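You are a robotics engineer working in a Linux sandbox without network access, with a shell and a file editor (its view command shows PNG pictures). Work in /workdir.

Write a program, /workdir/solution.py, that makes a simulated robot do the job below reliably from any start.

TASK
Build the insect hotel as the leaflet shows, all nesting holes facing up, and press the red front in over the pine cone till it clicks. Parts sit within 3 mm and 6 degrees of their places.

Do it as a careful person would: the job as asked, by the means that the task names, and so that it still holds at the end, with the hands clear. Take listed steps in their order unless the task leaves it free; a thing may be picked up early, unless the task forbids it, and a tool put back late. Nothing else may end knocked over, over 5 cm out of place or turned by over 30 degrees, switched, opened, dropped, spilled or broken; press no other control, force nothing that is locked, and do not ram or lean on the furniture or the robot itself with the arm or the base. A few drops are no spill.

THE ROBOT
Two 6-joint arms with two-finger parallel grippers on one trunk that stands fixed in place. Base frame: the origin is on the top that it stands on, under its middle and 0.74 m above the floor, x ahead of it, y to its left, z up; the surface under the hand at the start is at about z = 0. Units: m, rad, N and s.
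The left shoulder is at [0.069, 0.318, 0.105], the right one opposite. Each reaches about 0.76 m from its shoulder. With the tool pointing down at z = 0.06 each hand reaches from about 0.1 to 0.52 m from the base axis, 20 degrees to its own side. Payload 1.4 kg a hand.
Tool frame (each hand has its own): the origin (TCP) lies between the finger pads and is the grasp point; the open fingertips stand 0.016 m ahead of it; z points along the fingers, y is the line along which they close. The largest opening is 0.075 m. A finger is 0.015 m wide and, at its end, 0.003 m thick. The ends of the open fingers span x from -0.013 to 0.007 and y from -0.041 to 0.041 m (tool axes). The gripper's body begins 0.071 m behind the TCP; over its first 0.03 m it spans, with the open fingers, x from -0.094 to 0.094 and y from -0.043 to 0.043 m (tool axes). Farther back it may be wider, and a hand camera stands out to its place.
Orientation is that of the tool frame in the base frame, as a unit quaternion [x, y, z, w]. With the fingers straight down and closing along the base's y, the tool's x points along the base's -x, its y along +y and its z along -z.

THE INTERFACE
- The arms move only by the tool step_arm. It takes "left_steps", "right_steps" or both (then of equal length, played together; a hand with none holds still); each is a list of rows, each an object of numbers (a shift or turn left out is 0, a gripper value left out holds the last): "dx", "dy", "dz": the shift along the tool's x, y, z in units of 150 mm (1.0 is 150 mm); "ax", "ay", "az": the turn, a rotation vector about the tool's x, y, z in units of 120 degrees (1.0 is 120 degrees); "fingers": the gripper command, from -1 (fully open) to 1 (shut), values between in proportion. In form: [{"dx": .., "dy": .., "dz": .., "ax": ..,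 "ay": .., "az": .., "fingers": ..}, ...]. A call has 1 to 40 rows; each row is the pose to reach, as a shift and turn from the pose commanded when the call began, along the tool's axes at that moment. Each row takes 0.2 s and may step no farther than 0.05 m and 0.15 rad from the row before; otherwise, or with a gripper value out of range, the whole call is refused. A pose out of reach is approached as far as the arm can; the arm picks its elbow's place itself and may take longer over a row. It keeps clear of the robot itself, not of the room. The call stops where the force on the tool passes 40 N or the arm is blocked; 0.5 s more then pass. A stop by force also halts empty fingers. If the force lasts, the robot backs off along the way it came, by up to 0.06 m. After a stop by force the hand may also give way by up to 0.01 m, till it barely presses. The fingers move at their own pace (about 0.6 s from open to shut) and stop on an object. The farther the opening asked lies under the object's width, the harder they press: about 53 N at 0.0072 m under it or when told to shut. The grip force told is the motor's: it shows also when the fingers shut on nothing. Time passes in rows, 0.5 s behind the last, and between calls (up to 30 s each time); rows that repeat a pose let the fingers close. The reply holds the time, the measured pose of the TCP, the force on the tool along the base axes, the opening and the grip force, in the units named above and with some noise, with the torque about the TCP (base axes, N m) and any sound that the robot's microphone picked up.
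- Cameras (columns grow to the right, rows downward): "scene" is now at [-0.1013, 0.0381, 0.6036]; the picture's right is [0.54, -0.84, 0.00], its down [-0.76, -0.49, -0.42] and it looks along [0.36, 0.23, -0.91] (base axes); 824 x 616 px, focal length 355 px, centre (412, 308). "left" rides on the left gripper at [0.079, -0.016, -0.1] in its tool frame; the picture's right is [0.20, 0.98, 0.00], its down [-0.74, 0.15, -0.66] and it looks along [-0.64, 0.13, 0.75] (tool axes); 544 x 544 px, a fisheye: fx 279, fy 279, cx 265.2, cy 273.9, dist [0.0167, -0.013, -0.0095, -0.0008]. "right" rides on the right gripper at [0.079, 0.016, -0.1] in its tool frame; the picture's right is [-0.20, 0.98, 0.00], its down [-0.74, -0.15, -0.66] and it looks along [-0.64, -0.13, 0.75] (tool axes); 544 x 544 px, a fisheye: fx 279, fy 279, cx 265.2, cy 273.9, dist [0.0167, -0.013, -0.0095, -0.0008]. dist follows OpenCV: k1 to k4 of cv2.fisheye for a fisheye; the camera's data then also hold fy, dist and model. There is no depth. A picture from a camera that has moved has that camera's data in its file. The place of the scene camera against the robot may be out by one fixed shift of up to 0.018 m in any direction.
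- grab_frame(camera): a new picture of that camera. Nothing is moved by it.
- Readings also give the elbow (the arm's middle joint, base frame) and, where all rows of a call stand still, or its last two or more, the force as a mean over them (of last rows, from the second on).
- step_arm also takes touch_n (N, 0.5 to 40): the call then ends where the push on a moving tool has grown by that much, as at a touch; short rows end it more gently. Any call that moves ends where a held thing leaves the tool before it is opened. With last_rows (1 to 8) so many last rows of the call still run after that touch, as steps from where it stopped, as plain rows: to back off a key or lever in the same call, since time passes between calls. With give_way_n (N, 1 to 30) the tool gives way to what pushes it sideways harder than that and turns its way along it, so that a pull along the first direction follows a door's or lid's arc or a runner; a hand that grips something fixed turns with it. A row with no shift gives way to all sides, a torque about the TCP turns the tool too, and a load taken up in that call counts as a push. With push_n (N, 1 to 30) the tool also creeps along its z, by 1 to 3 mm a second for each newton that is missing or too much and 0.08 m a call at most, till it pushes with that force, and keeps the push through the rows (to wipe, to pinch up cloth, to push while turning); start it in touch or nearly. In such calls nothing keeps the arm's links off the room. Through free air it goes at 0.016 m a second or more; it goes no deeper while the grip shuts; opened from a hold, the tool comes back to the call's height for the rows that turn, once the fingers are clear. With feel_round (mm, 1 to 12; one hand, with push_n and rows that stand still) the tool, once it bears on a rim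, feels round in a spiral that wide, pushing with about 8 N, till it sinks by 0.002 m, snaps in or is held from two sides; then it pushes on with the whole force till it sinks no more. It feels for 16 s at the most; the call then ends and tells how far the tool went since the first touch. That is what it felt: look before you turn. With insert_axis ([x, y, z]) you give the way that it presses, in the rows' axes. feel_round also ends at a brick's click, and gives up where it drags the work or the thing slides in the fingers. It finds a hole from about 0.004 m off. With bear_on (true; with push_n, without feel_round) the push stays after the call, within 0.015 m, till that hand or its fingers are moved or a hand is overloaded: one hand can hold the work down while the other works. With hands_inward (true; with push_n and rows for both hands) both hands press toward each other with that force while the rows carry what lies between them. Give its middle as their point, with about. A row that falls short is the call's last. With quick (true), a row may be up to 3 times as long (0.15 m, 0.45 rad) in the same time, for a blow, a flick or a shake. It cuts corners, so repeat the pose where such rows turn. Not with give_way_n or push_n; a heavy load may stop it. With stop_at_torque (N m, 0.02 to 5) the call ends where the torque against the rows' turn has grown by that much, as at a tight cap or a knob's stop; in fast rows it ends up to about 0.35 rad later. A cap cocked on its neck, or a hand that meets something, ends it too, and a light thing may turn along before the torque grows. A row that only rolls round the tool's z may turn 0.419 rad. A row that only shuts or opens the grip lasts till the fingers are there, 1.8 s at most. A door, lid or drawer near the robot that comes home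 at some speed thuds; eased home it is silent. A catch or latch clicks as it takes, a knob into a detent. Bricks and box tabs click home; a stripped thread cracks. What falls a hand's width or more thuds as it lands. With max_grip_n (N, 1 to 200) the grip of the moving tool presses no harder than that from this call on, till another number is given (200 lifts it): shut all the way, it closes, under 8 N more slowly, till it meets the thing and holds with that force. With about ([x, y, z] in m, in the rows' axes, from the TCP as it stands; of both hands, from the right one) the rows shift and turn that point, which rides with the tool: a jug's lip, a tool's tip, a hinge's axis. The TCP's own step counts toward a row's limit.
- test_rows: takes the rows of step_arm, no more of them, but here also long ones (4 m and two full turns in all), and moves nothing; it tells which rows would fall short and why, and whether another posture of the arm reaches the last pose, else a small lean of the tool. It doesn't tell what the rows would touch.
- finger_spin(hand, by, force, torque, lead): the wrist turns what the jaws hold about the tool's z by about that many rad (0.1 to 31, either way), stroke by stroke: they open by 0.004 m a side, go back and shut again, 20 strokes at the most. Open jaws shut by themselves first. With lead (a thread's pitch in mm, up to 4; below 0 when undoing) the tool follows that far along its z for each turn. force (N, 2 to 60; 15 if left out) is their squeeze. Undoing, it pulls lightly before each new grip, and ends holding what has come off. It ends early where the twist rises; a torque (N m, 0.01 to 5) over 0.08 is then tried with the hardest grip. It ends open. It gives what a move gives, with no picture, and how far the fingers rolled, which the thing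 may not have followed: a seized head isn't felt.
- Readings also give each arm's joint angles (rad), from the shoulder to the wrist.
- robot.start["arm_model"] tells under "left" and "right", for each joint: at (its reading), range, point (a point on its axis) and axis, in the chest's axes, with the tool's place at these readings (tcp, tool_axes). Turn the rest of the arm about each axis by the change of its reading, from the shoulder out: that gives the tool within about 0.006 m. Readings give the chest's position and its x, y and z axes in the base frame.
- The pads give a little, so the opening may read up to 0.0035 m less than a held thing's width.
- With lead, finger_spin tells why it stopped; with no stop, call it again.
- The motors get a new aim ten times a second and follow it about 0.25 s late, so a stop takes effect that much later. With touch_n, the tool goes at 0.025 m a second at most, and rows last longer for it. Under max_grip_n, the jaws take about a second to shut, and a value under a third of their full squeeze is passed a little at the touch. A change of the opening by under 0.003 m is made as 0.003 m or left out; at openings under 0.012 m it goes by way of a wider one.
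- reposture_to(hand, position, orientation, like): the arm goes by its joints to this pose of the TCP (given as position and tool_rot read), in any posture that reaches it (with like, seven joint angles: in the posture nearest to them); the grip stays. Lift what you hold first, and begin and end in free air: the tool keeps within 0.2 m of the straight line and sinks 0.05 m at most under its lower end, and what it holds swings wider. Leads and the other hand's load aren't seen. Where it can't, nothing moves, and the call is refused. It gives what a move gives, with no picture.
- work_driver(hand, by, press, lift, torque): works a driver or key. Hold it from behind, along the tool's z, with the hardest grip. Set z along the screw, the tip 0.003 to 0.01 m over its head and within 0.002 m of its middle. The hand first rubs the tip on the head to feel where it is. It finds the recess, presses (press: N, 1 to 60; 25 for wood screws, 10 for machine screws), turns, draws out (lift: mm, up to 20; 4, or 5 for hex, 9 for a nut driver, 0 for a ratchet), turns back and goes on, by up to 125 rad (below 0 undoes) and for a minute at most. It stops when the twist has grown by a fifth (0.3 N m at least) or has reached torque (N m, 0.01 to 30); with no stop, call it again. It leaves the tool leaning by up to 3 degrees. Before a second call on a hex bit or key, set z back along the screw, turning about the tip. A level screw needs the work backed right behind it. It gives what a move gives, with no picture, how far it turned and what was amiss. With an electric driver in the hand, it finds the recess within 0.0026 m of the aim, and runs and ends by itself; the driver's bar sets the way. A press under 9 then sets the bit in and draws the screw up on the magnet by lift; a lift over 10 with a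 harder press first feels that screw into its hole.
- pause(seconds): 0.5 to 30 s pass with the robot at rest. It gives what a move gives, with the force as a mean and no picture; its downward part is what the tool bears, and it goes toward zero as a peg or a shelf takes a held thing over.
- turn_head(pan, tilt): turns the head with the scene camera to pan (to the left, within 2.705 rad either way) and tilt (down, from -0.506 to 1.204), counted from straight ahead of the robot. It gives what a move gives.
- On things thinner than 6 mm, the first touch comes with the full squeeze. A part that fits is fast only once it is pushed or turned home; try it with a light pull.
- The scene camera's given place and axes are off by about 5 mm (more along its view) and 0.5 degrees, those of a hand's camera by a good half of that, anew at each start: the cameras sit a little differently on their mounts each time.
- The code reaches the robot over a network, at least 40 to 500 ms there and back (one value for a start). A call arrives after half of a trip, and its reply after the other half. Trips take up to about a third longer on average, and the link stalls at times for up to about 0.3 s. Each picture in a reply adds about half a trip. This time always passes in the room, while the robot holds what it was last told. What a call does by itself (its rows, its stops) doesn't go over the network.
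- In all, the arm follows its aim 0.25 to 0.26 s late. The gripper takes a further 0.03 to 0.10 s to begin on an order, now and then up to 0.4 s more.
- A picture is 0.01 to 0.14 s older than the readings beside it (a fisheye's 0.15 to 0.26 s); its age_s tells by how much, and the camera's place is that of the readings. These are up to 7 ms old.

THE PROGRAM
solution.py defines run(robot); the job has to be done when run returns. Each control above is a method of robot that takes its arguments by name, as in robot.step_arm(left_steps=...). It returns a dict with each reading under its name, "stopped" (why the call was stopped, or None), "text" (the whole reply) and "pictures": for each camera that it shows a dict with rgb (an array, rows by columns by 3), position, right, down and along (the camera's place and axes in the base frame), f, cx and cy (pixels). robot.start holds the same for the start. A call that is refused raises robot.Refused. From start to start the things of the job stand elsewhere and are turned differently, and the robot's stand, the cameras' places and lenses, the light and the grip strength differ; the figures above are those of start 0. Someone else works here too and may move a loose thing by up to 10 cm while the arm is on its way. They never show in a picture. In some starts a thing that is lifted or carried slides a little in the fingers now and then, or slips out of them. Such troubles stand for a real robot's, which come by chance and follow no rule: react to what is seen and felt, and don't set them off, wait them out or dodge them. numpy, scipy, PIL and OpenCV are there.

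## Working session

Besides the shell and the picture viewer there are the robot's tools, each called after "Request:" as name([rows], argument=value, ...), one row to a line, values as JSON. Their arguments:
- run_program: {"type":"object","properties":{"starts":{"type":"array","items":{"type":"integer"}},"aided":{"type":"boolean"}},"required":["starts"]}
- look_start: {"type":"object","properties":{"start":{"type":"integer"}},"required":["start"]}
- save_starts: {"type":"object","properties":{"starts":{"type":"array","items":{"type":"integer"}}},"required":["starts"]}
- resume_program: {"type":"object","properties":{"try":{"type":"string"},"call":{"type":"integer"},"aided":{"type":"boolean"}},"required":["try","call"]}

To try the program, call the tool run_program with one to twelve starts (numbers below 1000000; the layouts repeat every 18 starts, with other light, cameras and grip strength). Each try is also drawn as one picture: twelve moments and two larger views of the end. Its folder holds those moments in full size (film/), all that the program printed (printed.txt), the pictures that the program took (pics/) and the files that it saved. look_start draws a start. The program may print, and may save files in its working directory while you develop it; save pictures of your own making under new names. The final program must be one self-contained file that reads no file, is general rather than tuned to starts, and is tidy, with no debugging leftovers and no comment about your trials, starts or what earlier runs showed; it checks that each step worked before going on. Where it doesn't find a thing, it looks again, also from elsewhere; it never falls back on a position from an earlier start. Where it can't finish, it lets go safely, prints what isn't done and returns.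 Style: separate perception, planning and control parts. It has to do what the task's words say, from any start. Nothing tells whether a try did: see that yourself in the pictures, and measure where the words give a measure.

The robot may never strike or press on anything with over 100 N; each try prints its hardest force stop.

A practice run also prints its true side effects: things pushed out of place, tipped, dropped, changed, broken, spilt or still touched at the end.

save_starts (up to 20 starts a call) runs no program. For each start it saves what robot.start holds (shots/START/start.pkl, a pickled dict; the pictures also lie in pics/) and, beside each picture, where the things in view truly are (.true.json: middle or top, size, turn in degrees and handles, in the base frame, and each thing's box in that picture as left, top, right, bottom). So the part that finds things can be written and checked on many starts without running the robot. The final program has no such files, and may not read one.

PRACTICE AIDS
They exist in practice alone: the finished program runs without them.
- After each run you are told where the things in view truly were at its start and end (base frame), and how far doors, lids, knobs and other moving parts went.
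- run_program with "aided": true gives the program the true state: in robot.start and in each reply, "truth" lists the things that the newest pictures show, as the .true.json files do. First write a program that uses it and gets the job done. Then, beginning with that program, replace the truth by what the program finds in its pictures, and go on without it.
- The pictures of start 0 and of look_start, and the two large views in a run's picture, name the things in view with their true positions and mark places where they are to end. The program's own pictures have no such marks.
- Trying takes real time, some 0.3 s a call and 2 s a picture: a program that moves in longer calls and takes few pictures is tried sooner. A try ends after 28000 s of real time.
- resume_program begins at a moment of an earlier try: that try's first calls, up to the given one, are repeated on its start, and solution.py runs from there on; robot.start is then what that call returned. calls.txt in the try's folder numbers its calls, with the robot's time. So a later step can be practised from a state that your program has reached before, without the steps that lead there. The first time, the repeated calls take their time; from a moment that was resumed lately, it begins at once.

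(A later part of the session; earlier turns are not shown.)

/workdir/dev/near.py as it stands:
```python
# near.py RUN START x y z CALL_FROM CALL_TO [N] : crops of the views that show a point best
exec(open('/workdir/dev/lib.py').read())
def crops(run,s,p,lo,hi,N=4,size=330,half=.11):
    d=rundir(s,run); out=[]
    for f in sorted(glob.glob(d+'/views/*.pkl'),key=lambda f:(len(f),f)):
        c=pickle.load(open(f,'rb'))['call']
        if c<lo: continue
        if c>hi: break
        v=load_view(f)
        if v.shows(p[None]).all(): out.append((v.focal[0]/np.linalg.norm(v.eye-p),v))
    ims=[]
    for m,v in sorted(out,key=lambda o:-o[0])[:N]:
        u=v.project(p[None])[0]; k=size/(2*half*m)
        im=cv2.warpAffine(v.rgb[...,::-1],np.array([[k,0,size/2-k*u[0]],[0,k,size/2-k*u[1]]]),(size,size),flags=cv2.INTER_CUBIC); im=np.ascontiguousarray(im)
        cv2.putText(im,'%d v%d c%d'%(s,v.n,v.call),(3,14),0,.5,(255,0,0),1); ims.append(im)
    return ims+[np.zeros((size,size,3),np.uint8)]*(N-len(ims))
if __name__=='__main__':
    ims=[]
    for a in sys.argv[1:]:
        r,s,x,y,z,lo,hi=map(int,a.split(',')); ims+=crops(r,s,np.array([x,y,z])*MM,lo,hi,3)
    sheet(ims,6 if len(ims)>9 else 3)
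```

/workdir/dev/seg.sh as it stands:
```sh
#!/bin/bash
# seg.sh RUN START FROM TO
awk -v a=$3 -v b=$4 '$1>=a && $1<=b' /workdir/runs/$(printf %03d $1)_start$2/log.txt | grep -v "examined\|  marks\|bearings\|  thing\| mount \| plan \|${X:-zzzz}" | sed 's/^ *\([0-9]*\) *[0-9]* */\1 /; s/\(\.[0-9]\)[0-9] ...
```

Request:
run_program(starts=[82,83,84,85,86,87,88,89,90,91])

```text
start 82: the program ran to its end; ended at 3265 s after 1423 calls; force stops 0; side effects: none; picture: runs/029_start82/film.png
truly, at the start (base frame, m): short divider middle [0.4, -0.245, 0.038], turned 0.0 degrees; long divider middle [0.4, -0.305, 0.038], turned 0.0 degrees; bamboo tube middle [0.189, 0.237, 0.034], turned -43.0 degrees; bamboo tube middle [0.17, 0.286, 0.012], turned -88.0 degrees; bamboo tube middle [0.149, 0.051, 0.034], turned 94.0 degrees; bamboo tube middle [0.195, 0.156, 0.034], turned 73.0 degrees; bamboo tube middle [0.305, 0.27, 0.046], turned 110.0 degrees; bamboo tube middle [0.292, 0.369, 0.012], turned -179.0 degrees; bamboo tube middle [0.305, 0.15, 0.046], turned -150.0 degrees; bamboo tube middle [0.305, 0.09, 0.046], turned -100.0 degrees; drilled block middle [0.282, -0.214, 0.046], turned 8.0 degrees; drilled block middle [0.158, -0.1, 0.034], turned 2.0 degrees; drilled block middle [0.19, -0.205, 0.034], turned 163.0 degrees; nesting brick middle [0.168, -0.439, 0.039], turned -121.0 degrees; reed bundle middle [0.385, 0.09, 0.046], turned -90.0 degrees; pine cone middle [0.468, 0.055, 0.033], turned 19.0 degrees
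truly, at the end (base frame, m): short divider middle [0.296, -0.081, 0.046], turned 0.0 degrees; long divider middle [0.296, -0.081, 0.046], turned 90.0 degrees; bamboo tube middle [0.47, 0.366, 0.034], turned 13.0 degrees; bamboo tube middle [0.17, 0.286, 0.012], turned -88.0 degrees; bamboo tube middle [0.279, -0.051, 0.054], turned 12.0 degrees; bamboo tube middle [0.408, 0.411, 0.034], turned 71.0 degrees; bamboo tube middle [0.278, -0.014, 0.054], turned -63.0 degrees; bamboo tube middle [0.252, -0.015, 0.054], turned 101.0 degrees; bamboo tube middle [0.453, 0.41, 0.034], turned -168.0 degrees; bamboo tube middle [0.32, -0.621, 0.034], turned -107.0 degrees; drilled block middle [0.282, -0.214, 0.046], turned 8.0 degrees; drilled block middle [0.158, -0.1, 0.034], turned 2.0 degrees; drilled block middle [0.19, -0.205, 0.034], turned 163.0 degrees; nesting brick middle [0.167, -0.44, 0.039], turned -120.0 degrees; reed bundle middle [0.385, 0.09, 0.046], turned -90.0 degrees; pine cone middle [0.468, 0.055, 0.033], turned 19.0 degrees
Stopped: every try with the bamboo tube went wrong. Not put in: bamboo tube, bamboo tube, bamboo tube, bamboo tube, drilled block, drilled block, drilled block, nesting brick, reed bundle, bamboo tube, bamboo tube, pine cone, red front, roof board, roof board.

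start 83: the program ran to its end; ended at 2186 s after 761 calls; force stops 0; side effects: none; picture: runs/029_start83/film.png
truly, at the start (base frame, m): short divider middle [0.4, -0.045, 0.038], turned 0.0 degrees; long divider middle [0.4, -0.105, 0.038], turned 0.0 degrees; bamboo tube middle [0.161, 0.442, 0.012], turned -89.0 degrees; bamboo tube middle [0.171, 0.555, 0.012], turned 49.0 degrees; bamboo tube middle [0.161, 0.35, 0.012], turned 90.0 degrees; bamboo tube middle [0.163, 0.018, 0.034], turned 27.0 degrees; bamboo tube middle [0.522, 0.385, 0.023], turned 94.0 degrees; bamboo tube middle [0.305, 0.41, 0.046], turned 160.0 degrees; bamboo tube middle [0.342, 0.352, 0.046], turned -156.0 degrees; bamboo tube middle [0.307, 0.249, 0.046], turned 72.0 degrees; drilled block middle [0.148, -0.075, 0.034], turned 176.0 degrees; drilled block middle [0.167, -0.162, 0.034], turned 93.0 degrees; drilled block middle [0.284, -0.159, 0.046], turned -135.0 degrees; nesting brick middle [0.217, -0.258, 0.046], turned 7.0 degrees; reed bundle middle [0.385, 0.29, 0.046], turned -90.0 degrees; pine cone middle [0.458, 0.295, 0.033], turned -90.0 degrees
truly, at the end (base frame, m): short divider middle [0.295, 0.12, 0.046], turned 0.0 degrees; long divider middle [0.295, 0.12, 0.046], turned 90.0 degrees; bamboo tube middle [0.276, 0.163, 0.054], turned 85.0 degrees; bamboo tube middle [0.252, 0.163, 0.054], turned 147.0 degrees; bamboo tube middle [0.313, 0.056, 0.054], turned -41.0 degrees; bamboo tube middle [0.253, 0.137, 0.054], turned -159.0 degrees; bamboo tube middle [0.337, 0.054, 0.054], turned -16.0 degrees; bamboo tube middle [0.276, 0.187, 0.054], turned -167.0 degrees; bamboo tube middle [0.278, 0.137, 0.054], turned 84.0 degrees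; bamboo tube middle [0.252, 0.187, 0.054], turned 39.0 degrees; drilled block middle [0.266, 0.053, 0.054], turned -90.0 degrees; drilled block middle [0.265, 0.077, 0.054], turned 90.0 degrees; drilled block middle [0.265, 0.102, 0.054], turned -89.0 degrees; nesting brick middle [0.324, 0.162, 0.054], turned 90.0 degrees; reed bundle middle [0.325, 0.091, 0.054], turned 154.0 degrees; roof board middle [0.403, 0.067, 0.053], turned -135.0 degrees

start 84: the program ran to its end; ended at 1701 s after 564 calls; force stops 0; side effects: none; picture: runs/029_start84/film.png
truly, at the start (base frame, m): short divider middle [0.4, -0.045, 0.038], turned 0.0 degrees; long divider middle [0.4, -0.105, 0.038], turned 0.0 degrees; bamboo tube middle [0.153, 0.438, 0.034], turned 31.0 degrees; bamboo tube middle [0.273, 0.572, 0.012], turned 179.0 degrees; bamboo tube middle [0.174, 0.153, 0.034], turned 171.0 degrees; bamboo tube middle [0.197, 0.04, 0.034], turned 42.0 degrees; bamboo tube middle [0.336, 0.507, 0.046], turned 7.0 degrees; bamboo tube middle [0.433, 0.564, 0.012], turned 0.0 degrees; bamboo tube middle [0.341, 0.365, 0.046], turned 38.0 degrees; bamboo tube middle [0.305, 0.29, 0.046], turned -100.0 degrees; drilled block middle [0.177, -0.079, 0.039], turned 111.0 degrees; drilled block middle [0.153, 0.085, 0.034], turned -179.0 degrees; drilled block middle [0.279, -0.054, 0.046], turned 166.0 degrees; nesting brick middle [0.146, -0.257, 0.025], turned 79.0 degrees; reed bundle middle [0.385, 0.29, 0.046], turned -90.0 degrees; pine cone middle [0.454, 0.256, 0.033], turned -126.0 degrees
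truly, at the end (base frame, m): short divider middle [0.295, 0.119, 0.046], turned 0.0 degrees; long divider middle [0.295, 0.12, 0.046], turned 90.0 degrees; bamboo tube middle [0.277, 0.162, 0.054], turned 3.0 degrees; bamboo tube middle [0.273, 0.572, 0.012], turned 179.0 degrees; bamboo tube middle [0.278, 0.136, 0.054], turned 124.0 degrees; bamboo tube middle [0.252, 0.137, 0.054], turned 34.0 degrees; bamboo tube middle [0.252, 0.162, 0.054], turned -146.0 degrees; bamboo tube middle [0.433, 0.564, 0.012], turned 0.0 degrees; bamboo tube middle [0.277, 0.187, 0.054], turned 12.0 degrees; bamboo tube middle [0.252, 0.186, 0.054], turned -37.0 degrees; drilled block middle [0.177, -0.079, 0.039], turned 111.0 degrees; drilled block middle [0.265, 0.053, 0.054], turned 90.0 degrees; drilled block middle [0.265, 0.078, 0.054], turned 90.0 degrees; nesting brick middle [0.146, -0.257, 0.025], turned 79.0 degrees; reed bundle middle [0.385, 0.29, 0.046], turned -90.0 degrees; pine cone middle [0.454, 0.256, 0.033], turned -126.0 degrees
Stopped: every try with the drilled block went wrong. Not put in: drilled block, nesting brick, reed bundle, bamboo tube, bamboo tube, pine cone, red front, roof board, roof board.

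start 85: the program ran to its end; ended at 1339 s after 552 calls; force stops 0; side effects: none; picture: runs/029_start85/film.png
truly, at the start (base frame, m): short divider middle [0.4, 0.055, 0.038], turned 0.0 degrees; long divider middle [0.4, -0.005, 0.038], turned 0.0 degrees; bamboo tube middle [0.168, 0.614, 0.034], turned 31.0 degrees; bamboo tube middle [0.177, 0.527, 0.034], turned 51.0 degrees; bamboo tube middle [0.173, 0.425, 0.034], turned 93.0 degrees; bamboo tube middle [0.187, 0.182, 0.034], turned 163.0 degrees; bamboo tube middle [0.35, 0.52, 0.046], turned -119.0 degrees; bamboo tube middle [0.486, 0.493, 0.046], turned -33.0 degrees; bamboo tube middle [0.305, 0.45, 0.046], turned -150.0 degrees; bamboo tube middle [0.305, 0.39, 0.046], turned -100.0 degrees; drilled block middle [0.156, -0.055, 0.034], turned -44.0 degrees; drilled block middle [0.181, 0.031, 0.034], turned 52.0 degrees; drilled block middle [0.247, 0.051, 0.046], turned -134.0 degrees; nesting brick middle [0.272, -0.168, 0.046], turned -167.0 degrees; reed bundle middle [0.389, 0.406, 0.046], turned -154.0 degrees; pine cone middle [0.458, 0.395, 0.033], turned -90.0 degrees
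truly, at the end (base frame, m): short divider middle [0.294, 0.221, 0.046], turned 0.0 degrees; long divider middle [0.294, 0.221, 0.046], turned -90.0 degrees; bamboo tube middle [0.276, 0.238, 0.054], turned -86.0 degrees; bamboo tube middle [0.337, 0.156, 0.054], turned -23.0 degrees; bamboo tube middle [0.251, 0.262, 0.054], turned 124.0 degrees; bamboo tube middle [0.251, 0.287, 0.054], turned 147.0 degrees; bamboo tube middle [0.277, 0.287, 0.054], turned -168.0 degrees; bamboo tube middle [0.311, 0.155, 0.054], turned -160.0 degrees; bamboo tube middle [0.275, 0.263, 0.054], turned 176.0 degrees; bamboo tube middle [0.251, 0.238, 0.054], turned -132.0 degrees; drilled block middle [0.264, 0.178, 0.054], turned 90.0 degrees; drilled block middle [0.264, 0.204, 0.054], turned 90.0 degrees; drilled block middle [0.264, 0.154, 0.054], turned -90.0 degrees; nesting brick middle [0.323, 0.264, 0.054], turned 90.0 degrees; reed bundle middle [0.325, 0.193, 0.054], turned 178.0 degrees; roof board middle [0.401, 0.275, 0.053], turned -44.0 degrees

start 86: the program ran to its end; ended at 1246 s after 494 calls; force stops 0; side effects: none; picture: runs/029_start86/film.png
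truly, at the start (base frame, m): short divider middle [0.4, -0.145, 0.038], turned 0.0 degrees; long divider middle [0.4, -0.205, 0.038], turned 0.0 degrees; bamboo tube middle [0.168, 0.341, 0.034], turned -52.0 degrees; bamboo tube middle [0.217, 0.408, 0.046], turned 146.0 degrees; bamboo tube middle [0.179, 0.031, 0.034], turned -179.0 degrees; bamboo tube middle [0.186, 0.189, 0.034], turned -173.0 degrees; bamboo tube middle [0.305, 0.37, 0.046], turned 110.0 degrees; bamboo tube middle [0.292, 0.459, 0.012], turned 2.0 degrees; bamboo tube middle [0.354, 0.271, 0.046], turned 11.0 degrees; bamboo tube middle [0.305, 0.19, 0.046], turned -100.0 degrees; drilled block middle [0.283, -0.253, 0.046], turned -176.0 degrees; drilled block middle [0.16, 0.112, 0.034], turned -136.0 degrees; drilled block middle [0.177, -0.131, 0.034], turned -48.0 degrees; nesting brick middle [0.261, -0.354, 0.046], turned -174.0 degrees; reed bundle middle [0.385, 0.19, 0.046], turned -90.0 degrees; pine cone middle [0.448, 0.189, 0.033], turned 158.0 degrees
truly, at the end (base frame, m): short divider middle [0.294, 0.02, 0.046], turned 0.0 degrees; long divider middle [0.294, 0.02, 0.046], turned 90.0 degrees; bamboo tube middle [0.337, -0.047, 0.054], turned -31.0 degrees; bamboo tube middle [0.277, 0.062, 0.054], turned -50.0 degrees; bamboo tube middle [0.277, 0.087, 0.054], turned 176.0 degrees; bamboo tube middle [0.277, 0.037, 0.054], turned 118.0 degrees; bamboo tube middle [0.252, 0.062, 0.054], turned -10.0 degrees; bamboo tube middle [0.311, -0.046, 0.054], turned -82.0 degrees; bamboo tube middle [0.251, 0.087, 0.054], turned 99.0 degrees; bamboo tube middle [0.252, 0.037, 0.054], turned -155.0 degrees; drilled block middle [0.264, -0.022, 0.054], turned -90.0 degrees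; drilled block middle [0.264, -0.047, 0.054], turned -90.0 degrees; drilled block middle [0.265, 0.002, 0.054], turned -89.0 degrees; nesting brick middle [0.324, 0.062, 0.054], turned -90.0 degrees; reed bundle middle [0.323, -0.008, 0.054], turned 180.0 degrees; roof board middle [0.401, -0.033, 0.053], turned -135.0 degrees

start 87: the program ran to its end; ended at 1386 s after 534 calls; force stops 0; side effects: none; picture: runs/029_start87/film.png
truly, at the start (base frame, m): short divider middle [0.4, -0.145, 0.038], turned 0.0 degrees; long divider middle [0.4, -0.205, 0.038], turned 0.0 degrees; bamboo tube middle [0.224, 0.41, 0.046], turned 102.0 degrees; bamboo tube middle [0.174, 0.315, 0.012], turned -83.0 degrees; bamboo tube middle [0.151, 0.213, 0.034], turned 89.0 degrees; bamboo tube middle [0.185, 0.142, 0.034], turned 49.0 degrees; bamboo tube middle [0.305, 0.37, 0.046], turned 110.0 degrees; bamboo tube middle [0.305, 0.31, 0.046], turned 160.0 degrees; bamboo tube middle [0.305, 0.25, 0.046], turned -150.0 degrees; bamboo tube middle [0.305, 0.19, 0.046], turned -100.0 degrees; drilled block middle [0.179, -0.215, 0.039], turned 53.0 degrees; drilled block middle [0.165, -0.075, 0.034], turned -128.0 degrees; drilled block middle [0.271, -0.196, 0.046], turned -145.0 degrees; nesting brick middle [0.173, -0.283, 0.034], turned -89.0 degrees; reed bundle middle [0.385, 0.19, 0.046], turned -90.0 degrees; pine cone middle [0.458, 0.195, 0.033], turned -90.0 degrees
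truly, at the end (base frame, m): short divider middle [0.294, 0.019, 0.046], turned 0.0 degrees; long divider middle [0.294, 0.02, 0.046], turned 90.0 degrees; bamboo tube middle [0.276, 0.061, 0.054], turned -90.0 degrees; bamboo tube middle [0.334, -0.047, 0.054], turned 146.0 degrees; bamboo tube middle [0.31, -0.046, 0.054], turned 123.0 degrees; bamboo tube middle [0.278, 0.086, 0.054], turned 52.0 degrees; bamboo tube middle [0.252, 0.061, 0.054], turned -34.0 degrees; bamboo tube middle [0.251, 0.036, 0.054], turned 125.0 degrees; bamboo tube middle [0.278, 0.036, 0.054], turned 142.0 degrees; bamboo tube middle [0.252, 0.086, 0.054], turned -147.0 degrees; drilled block middle [0.265, 0.001, 0.054], turned -90.0 degrees; drilled block middle [0.264, -0.047, 0.054], turned -90.0 degrees; drilled block middle [0.265, -0.023, 0.054], turned -90.0 degrees; nesting brick middle [0.324, 0.06, 0.054], turned -90.0 degrees; reed bundle middle [0.323, -0.009, 0.054], turned -178.0 degrees; roof board middle [0.402, 0.073, 0.053], turned -45.0 degrees

start 88: the program ran to its end; ended at 1915 s after 662 calls; force stops 0; side effects: none; picture: runs/029_start88/film.png
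truly, at the start (base frame, m): short divider middle [0.4, -0.195, 0.038], turned 0.0 degrees; long divider middle [0.4, -0.255, 0.038], turned 0.0 degrees; bamboo tube middle [0.191, 0.255, 0.034], turned -8.0 degrees; bamboo tube middle [0.194, 0.311, 0.034], turned 28.0 degrees; bamboo tube middle [0.186, 0.048, 0.034], turned 33.0 degrees; bamboo tube middle [0.16, 0.151, 0.012], turned -77.0 degrees; bamboo tube middle [0.331, 0.414, 0.012], turned 4.0 degrees; bamboo tube middle [0.305, 0.26, 0.046], turned 160.0 degrees; bamboo tube middle [0.35, 0.198, 0.046], turned 31.0 degrees; bamboo tube middle [0.305, 0.14, 0.046], turned -100.0 degrees; drilled block middle [0.171, -0.232, 0.034], turned -154.0 degrees; drilled block middle [0.158, -0.173, 0.012], turned 111.0 degrees; drilled block middle [0.252, -0.31, 0.046], turned -90.0 degrees; nesting brick middle [0.271, -0.443, 0.044], turned 117.0 degrees; reed bundle middle [0.383, 0.119, 0.046], turned 79.0 degrees; pine cone middle [0.461, 0.124, 0.033], turned 60.0 degrees
truly, at the end (base frame, m): short divider middle [0.294, -0.03, 0.046], turned 0.0 degrees; long divider middle [0.294, -0.03, 0.046], turned 90.0 degrees; bamboo tube middle [0.253, 0.013, 0.054], turned -11.0 degrees; bamboo tube middle [0.277, 0.012, 0.054], turned 69.0 degrees; bamboo tube middle [0.277, 0.036, 0.054], turned -12.0 degrees; bamboo tube middle [0.335, -0.097, 0.054], turned -131.0 degrees; bamboo tube middle [0.31, -0.095, 0.054], turned -100.0 degrees; bamboo tube middle [0.252, -0.013, 0.054], turned 112.0 degrees; bamboo tube middle [0.251, 0.036, 0.054], turned 11.0 degrees; bamboo tube middle [0.278, -0.014, 0.054], turned -146.0 degrees; drilled block middle [0.264, -0.073, 0.054], turned -90.0 degrees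; drilled block middle [0.264, -0.049, 0.054], turned 90.0 degrees; drilled block middle [0.264, -0.097, 0.054], turned 90.0 degrees; nesting brick middle [0.325, 0.012, 0.054], turned -90.0 degrees; reed bundle middle [0.323, -0.059, 0.054], turned 117.0 degrees; roof board middle [0.402, 0.022, 0.053], turned -45.0 degrees

start 89: the program ran to its end; ended at 1472 s after 569 calls; force stops 0; side effects: none; picture: runs/029_start89/film.png
truly, at the start (base frame, m): short divider middle [0.4, -0.145, 0.038], turned 0.0 degrees; long divider middle [0.4, -0.205, 0.038], turned 0.0 degrees; bamboo tube middle [0.217, 0.414, 0.046], turned 28.0 degrees; bamboo tube middle [0.149, 0.038, 0.034], turned -76.0 degrees; bamboo tube middle [0.152, 0.304, 0.034], turned 122.0 degrees; bamboo tube middle [0.305, 0.37, 0.046], turned 110.0 degrees; bamboo tube middle [0.353, 0.309, 0.046], turned -16.0 degrees; bamboo tube middle [0.305, 0.25, 0.046], turned -150.0 degrees; bamboo tube middle [0.48, 0.252, 0.046], turned -99.0 degrees; drilled block middle [0.151, -0.212, 0.034], turned 22.0 degrees; drilled block middle [0.157, -0.066, 0.034], turned 158.0 degrees; drilled block middle [0.282, -0.147, 0.046], turned 96.0 degrees; nesting brick middle [0.227, -0.304, 0.046], turned -22.0 degrees; reed bundle middle [0.385, 0.19, 0.046], turned -90.0 degrees; pine cone middle [0.465, 0.168, 0.033], turned -97.0 degrees; roof board middle [0.4, -0.274, 0.052], turned 0.0 degrees
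truly, at the end (base frame, m): short divider middle [0.295, 0.019, 0.046], turned -1.0 degrees; long divider middle [0.295, 0.019, 0.046], turned 89.0 degrees; bamboo tube middle [0.277, 0.063, 0.054], turned -14.0 degrees; bamboo tube middle [0.313, -0.048, 0.054], turned 20.0 degrees; bamboo tube middle [0.279, 0.087, 0.054], turned 168.0 degrees; bamboo tube middle [0.337, -0.047, 0.054], turned 161.0 degrees; bamboo tube middle [0.253, 0.062, 0.054], turned -12.0 degrees; bamboo tube middle [0.279, 0.036, 0.054], turned -57.0 degrees; bamboo tube middle [0.253, 0.037, 0.054], turned 165.0 degrees; bamboo tube middle [0.253, 0.087, 0.054], turned -34.0 degrees; drilled block middle [0.265, -0.023, 0.054], turned 90.0 degrees; drilled block middle [0.265, 0.001, 0.054], turned 90.0 degrees; drilled block middle [0.264, -0.047, 0.054], turned 90.0 degrees; nesting brick middle [0.325, 0.061, 0.054], turned 89.0 degrees; reed bundle middle [0.324, -0.009, 0.054], turned -101.0 degrees; roof board middle [0.402, -0.035, 0.053], turned -135.0 degrees

start 90: the program ran to its end; ended at 1358 s after 534 calls; force stops 0; side effects: none; picture: runs/029_start90/film.png
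truly, at the start (base frame, m): short divider middle [0.35, 0.105, 0.038], turned 0.0 degrees; long divider middle [0.35, 0.045, 0.038], turned 0.0 degrees; bamboo tube middle [0.161, 0.562, 0.046], turned -135.0 degrees; bamboo tube middle [0.102, 0.595, 0.034], turned -171.0 degrees; bamboo tube middle [0.122, 0.463, 0.034], turned 95.0 degrees; bamboo tube middle [0.146, 0.385, 0.034], turned -48.0 degrees; bamboo tube middle [0.3, 0.649, 0.046], turned -177.0 degrees; bamboo tube middle [0.375, 0.716, 0.012], turned 179.0 degrees; bamboo tube middle [0.255, 0.5, 0.046], turned -150.0 degrees; bamboo tube middle [0.255, 0.44, 0.046], turned -100.0 degrees; drilled block middle [0.136, 0.174, 0.034], turned 155.0 degrees; drilled block middle [0.109, 0.046, 0.034], turned 7.0 degrees; drilled block middle [0.202, -0.01, 0.046], turned -90.0 degrees; nesting brick middle [0.134, -0.141, 0.034], turned 88.0 degrees; reed bundle middle [0.335, 0.44, 0.046], turned -90.0 degrees; pine cone middle [0.408, 0.445, 0.033], turned -90.0 degrees
truly, at the end (base frame, m): short divider middle [0.244, 0.269, 0.046], turned 0.0 degrees; long divider middle [0.244, 0.269, 0.046], turned -90.0 degrees; bamboo tube middle [0.227, 0.286, 0.054], turned 79.0 degrees; bamboo tube middle [0.201, 0.335, 0.054], turned 59.0 degrees; bamboo tube middle [0.226, 0.309, 0.054], turned 107.0 degrees; bamboo tube middle [0.26, 0.203, 0.054], turned -126.0 degrees; bamboo tube middle [0.227, 0.335, 0.054], turned 143.0 degrees; bamboo tube middle [0.284, 0.202, 0.054], turned -153.0 degrees; bamboo tube middle [0.201, 0.286, 0.054], turned 105.0 degrees; bamboo tube middle [0.201, 0.31, 0.054], turned -101.0 degrees; drilled block middle [0.214, 0.252, 0.054], turned 90.0 degrees; drilled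 block middle [0.214, 0.202, 0.054], turned 90.0 degrees; drilled block middle [0.214, 0.226, 0.054], turned -90.0 degrees; nesting brick middle [0.274, 0.311, 0.054], turned -90.0 degrees; reed bundle middle [0.275, 0.24, 0.054], turned 93.0 degrees; roof board middle [0.351, 0.323, 0.053], turned -44.0 degrees

start 91: the program ran to its end; ended at 1521 s after 546 calls; force stops 0; side effects: none; picture: runs/029_start91/film.png
truly, at the start (base frame, m): short divider middle [0.4, 0.055, 0.038], turned 0.0 degrees; long divider middle [0.4, -0.005, 0.038], turned 0.0 degrees; bamboo tube middle [0.164, 0.567, 0.034], turned 38.0 degrees; bamboo tube middle [0.233, 0.613, 0.046], turned 91.0 degrees; bamboo tube middle [0.164, 0.478, 0.012], turned 90.0 degrees; bamboo tube middle [0.17, 0.422, 0.012], turned -88.0 degrees; bamboo tube middle [0.342, 0.611, 0.046], turned -37.0 degrees; bamboo tube middle [0.533, 0.525, 0.012], turned 90.0 degrees; bamboo tube middle [0.305, 0.45, 0.046], turned -150.0 degrees; bamboo tube middle [0.288, 0.082, 0.046], turned 119.0 degrees; drilled block middle [0.145, 0.121, 0.034], turned -174.0 degrees; drilled block middle [0.176, 0.2, 0.034], turned -41.0 degrees; drilled block middle [0.158, -0.019, 0.034], turned -170.0 degrees; nesting brick middle [0.244, -0.166, 0.046], turned 66.0 degrees; reed bundle middle [0.367, 0.363, 0.046], turned -137.0 degrees; pine cone middle [0.444, 0.356, 0.033], turned -112.0 degrees
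truly, at the end (base frame, m): short divider middle [0.295, 0.219, 0.046], turned -1.0 degrees; long divider middle [0.295, 0.219, 0.046], turned -91.0 degrees; bamboo tube middle [0.252, 0.237, 0.054], turned -30.0 degrees; bamboo tube middle [0.278, 0.287, 0.054], turned 33.0 degrees; bamboo tube middle [0.252, 0.263, 0.054], turned 131.0 degrees; bamboo tube middle [0.276, 0.263, 0.054], turned 123.0 degrees; bamboo tube middle [0.278, 0.237, 0.054], turned -93.0 degrees; bamboo tube middle [0.337, 0.152, 0.054], turned 92.0 degrees; bamboo tube middle [0.253, 0.287, 0.054], turned -173.0 degrees; bamboo tube middle [0.311, 0.154, 0.054], turned 49.0 degrees; drilled block middle [0.264, 0.153, 0.054], turned -91.0 degrees; drilled block middle [0.264, 0.202, 0.054], turned 89.0 degrees; drilled block middle [0.264, 0.177, 0.054], turned 89.0 degrees; nesting brick middle [0.324, 0.26, 0.054], turned 89.0 degrees; reed bundle middle [0.326, 0.191, 0.054], turned 62.0 degrees; roof board middle [0.402, 0.272, 0.053], turned -46.0 degrees
```

```bash
cd /workdir; python dev/story.py 29 84 300 30; python dev/story.py 29 82 60 30
```

```text
308 block l (185,-80,40 y21 t15)>seat !a part isn't where it wa
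326 block l (184,-80,40 y21 t16)>seat !a part isn't where it wa
343 block l (183,-80,40 y21 t15)>seat !a part isn't where it wa
361 block l (184,-80,40 y20 t16)>seat !a part isn't where it wa
379 block l (184,-80,40 y21 t15)>seat !a part isn't where it wa
397 block l (184,-80,40 y21 t16)>seat !a part isn't where it wa
415 block l (184,-80,40 y20 t15)>seat !a part isn't where it wa
433 block l (184,-80,40 y21 t15)>seat !a part isn't where it wa
451 block l (184,-80,40 y20 t15)>seat !a part isn't where it wa
469 block l (184,-80,40 y21 t16)>seat !a part isn't where it wa
487 block l (183,-80,40 y20 t16)>seat !a part isn't where it wa
505 block l (183,-80,40 y21 t16)>seat !a part isn't where it wa
523 block l (184,-80,40 y21 t16)>seat !a part isn't where it wa
541 block l (184,-80,40 y21 t15)>seat !a part isn't where it wa
559 block l (184,-80,40 y20 t16)>seat !a part isn't where it wa GIVEN UP
... 15
61 divider ri (397,-254,38 y-1 t0)>seat S
81 divider ri (397,-314,37 y-1 t0)>seat S
98 tube ri (149,44,34 y8 t1)>seat !right arm was stopped on
150 tube ri (306,81,46 y12 t0)>seat !bamboo tube doesn't go i
191 tube l (306,141,45 y4 t0)>seat !bamboo tube doesn't go i
234 tube l (197,149,33 y1 t1)>seat !bamboo tube doesn't go i
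276 tube l (307,261,45 y7 t1)>seat S
313 tube l (192,230,34 y5 t1)>seat !left arm was stopped on 
375 tube l (413,401,34 y0 t0)>seat !bamboo tube doesn't go i S
421 tube ri (314,-634,34 y0 t0)>seat !bamboo tube doesn't go i S
466 tube l (458,400,34 y0 t0)>seat !bamboo tube doesn't go i S
513 tube l (298,370,6 y77 t88)>seat !bamboo tube doesn't go i S
557 tube l (368,401,12 y120 t90)>seat !bamboo tube slipped out 
614 tube l (371,403,12 y122 t90)>seat S
643 tube ri (185,-2,34 y150 t0)>seat !bamboo tube doesn't go i
688 tube l (413,401,34 y0 t0)>seat !bamboo tube doesn't go i
731 tube l (458,400,34 y0 t0)>seat !bamboo tube doesn't go i
773 tube ri (314,-634,34 y0 t0)>seat !bamboo tube doesn't go i
819 tube l (413,401,34 y0 t0)>seat !bamboo tube doesn't go i
862 tube l (458,400,34 y0 t0)>seat !bamboo tube doesn't go i
905 tube ri (314,-634,34 y0 t0)>seat !bamboo tube doesn't go i
954 tube l (133,214,12 y115 t90)>(203,403,12 y120 t90)
972 tube l (203,403,12 y120 t90)>seat !bamboo tube doesn't go i
1017 tube l (203,403,12 y120 t90)>seat !left arm was stopped on 
1077 tube l (291,401,12 y-82 t90)>seat !bamboo tube doesn't go i
1122 tube l (203,403,12 y0 t90)>seat !bamboo tube doesn't go i
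1164 tube l (338,386,34 y0 t0)>seat !bamboo tube doesn't go i
1206 tube l (473,355,34 y0 t0)>seat !bamboo tube doesn't go i
1248 tube l (413,401,34 y0 t0)>seat !bamboo tube doesn't go i
1290 tube ri (314,-634,34 y0 t0)>seat !bamboo tube doesn't go i
... 32
```

```bash
cd /workdir && W=160 dev/seg.sh 29 84 308 330 | head -12; W=150 dev/seg.sh 29 82 98 190 | grep -v "^[0-9]* *$" | head -34; python dev/near.py 29,84,184,-80,40,308,322 29,82,268,-40,60,108,165
```

```text
308 survey 7 missing
308 LEG drilled block left <184.6 -79.9 39.8 yaw20.8 lean-14.7,-4.8> grasp <174.7 -80.7 74.2 yaw107.9 lean18.1,-4.6 DOWN> to None
311 closely drilled block <183.7 -79.9 39.5 yaw20.7 lean-14.7,-4.9> 0.9 1 [-0.8 -0.0 -0.3 1.2 -0.2 -1.2] 108
312 forget bamboo tube <444.2 558.8 12.2 yaw85.6 lean0.7,89.3 LYING>
312 forget bamboo tube <284.8 568.8 11.5 yaw61.5 lean1.0,88.9 LYING>
312 MISHAP a part isn't where it was
326 survey 7 missing
326 LEG drilled block left <183.7 -79.9 39.5 yaw20.7 lean-14.7,-4.9> grasp <173.8 -80.7 73.8 yaw107.8 lean18.1,-4.5 DOWN> to None
328 closely drilled block <183.4 -79.9 39.6 yaw20.7 lean-14.6,-5.0> 0.908 1 [-0.3 0.0 0.1 0.9 1.7 0.5] 117
329 forget bamboo tube <444.1 559.7 12.2 yaw107.1 lean0.7,89.3 LYING>
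329 forget bamboo tube <284.6 568.7 11.7 yaw-55.8 lean1.3,88.7 LYING>
329 MISHAP a part isn't where it was
98 hotel 0.873 577 [-0.8 0.5 0.1 1.5 -0.3 0.4] 34
98 SEATED long divider 0.917 [0.0 -0.0 0.8 -5.1 -5.3 -4.4]  34
98 holes 1
98 LEG bamboo tube right <149.2 44.0 34.1 yaw8.3 lean-0.4,0.3> grasp <150.4 42.3 69.8 yaw-51.7 lean-5.8,7.5 DOWN> to None
100 closely bamboo tube <147.3 45.7 32.8 yaw6.9 lean-0.1,-0.2> 0.803 1 [-1.9 1.7 -1.3 9.7 5.6 -24.5] 35
104 at grasp [-1.0 0.3 0.4] 
105 shut 23.2 24 [-1.3 -0.9 -2.6 -4.4 6.6 -3.0]
107 in hand 0.854 83 [3.0 -1.3 17.1 13.8 12.5 -0.8] 37
108 ! right 33 stopped: stopped in row 25 (right hand): the held thing left the tool; the commanded pose is now the measured one heard: thud
108 MISHAP the right arm was stopped on its way
109 forget bamboo tube <257.4 -55.2 226.2 yaw-73.5 lean-10.9,-13.3>
119 survey 4 missing ['bamboo tube']
141 survey 12 missing ['bamboo tube']
150 survey 16 missing ['bamboo tube']
150 LEG bamboo tube right <305.5 81.4 46.1 yaw11.5 lean-0.4,-0.0> grasp <301.7 80.7 81.2 yaw-168.5 lean20.0,3.9 DOWN> to None
152 closely bamboo tube <307.0 81.3 45.8 yaw11.6 lean-0.8,0.0> 0.881 1 [1.5 -0.1 -0.3 -1.1 -7.9 0.4] 54
155 at grasp [-0.5 -0.3 -1.2] 
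156 shut 23.2 24 [-0.3 0.2 1.5 4.6 -5.6 -1.9]
158 in hand 0.844 75 [-0.0 -0.1 0.2 -1.3 10.8 0.6] 56
161 in hand 0.833 74 [-0.2 0.0 0.5 -1.6 1.7 0.7] 57
161 hotel 0.831 640 [0.5 -0.9 -0.2 1.4 -1.4 -6.9] 57
162 start [7.6 5.6 11.1] room 4.37
169 in hand 0.868 75 [-0.2 -0.1 0.5 -1.1 7.5 0.6] 58
169 hotel 0.833 643 [0.0 0.0 -0.1 1.0 -3.1 -1.8] 58
170 start [7.6 5.1 11.0] room 4.71
177 in hand 0.863 74 [-0.2 0.1 0.4 -2.2 4.8 1.0] 59
177 hotel 0.827 646 [-0.1 -0.7 -0.1 0.2 -2.8 -4.2] 59
178 start [7.2 5.8 10.5] room 4.9
182 MISHAP the bamboo tube doesn't go in
185 in hand 0.905 75 [-0.3 -0.0 0.6 -0.9 -2.5 0.1] 60
188 put down [-0.6 -0.8 -0.7 -4.8 0.7 -1.1]
```

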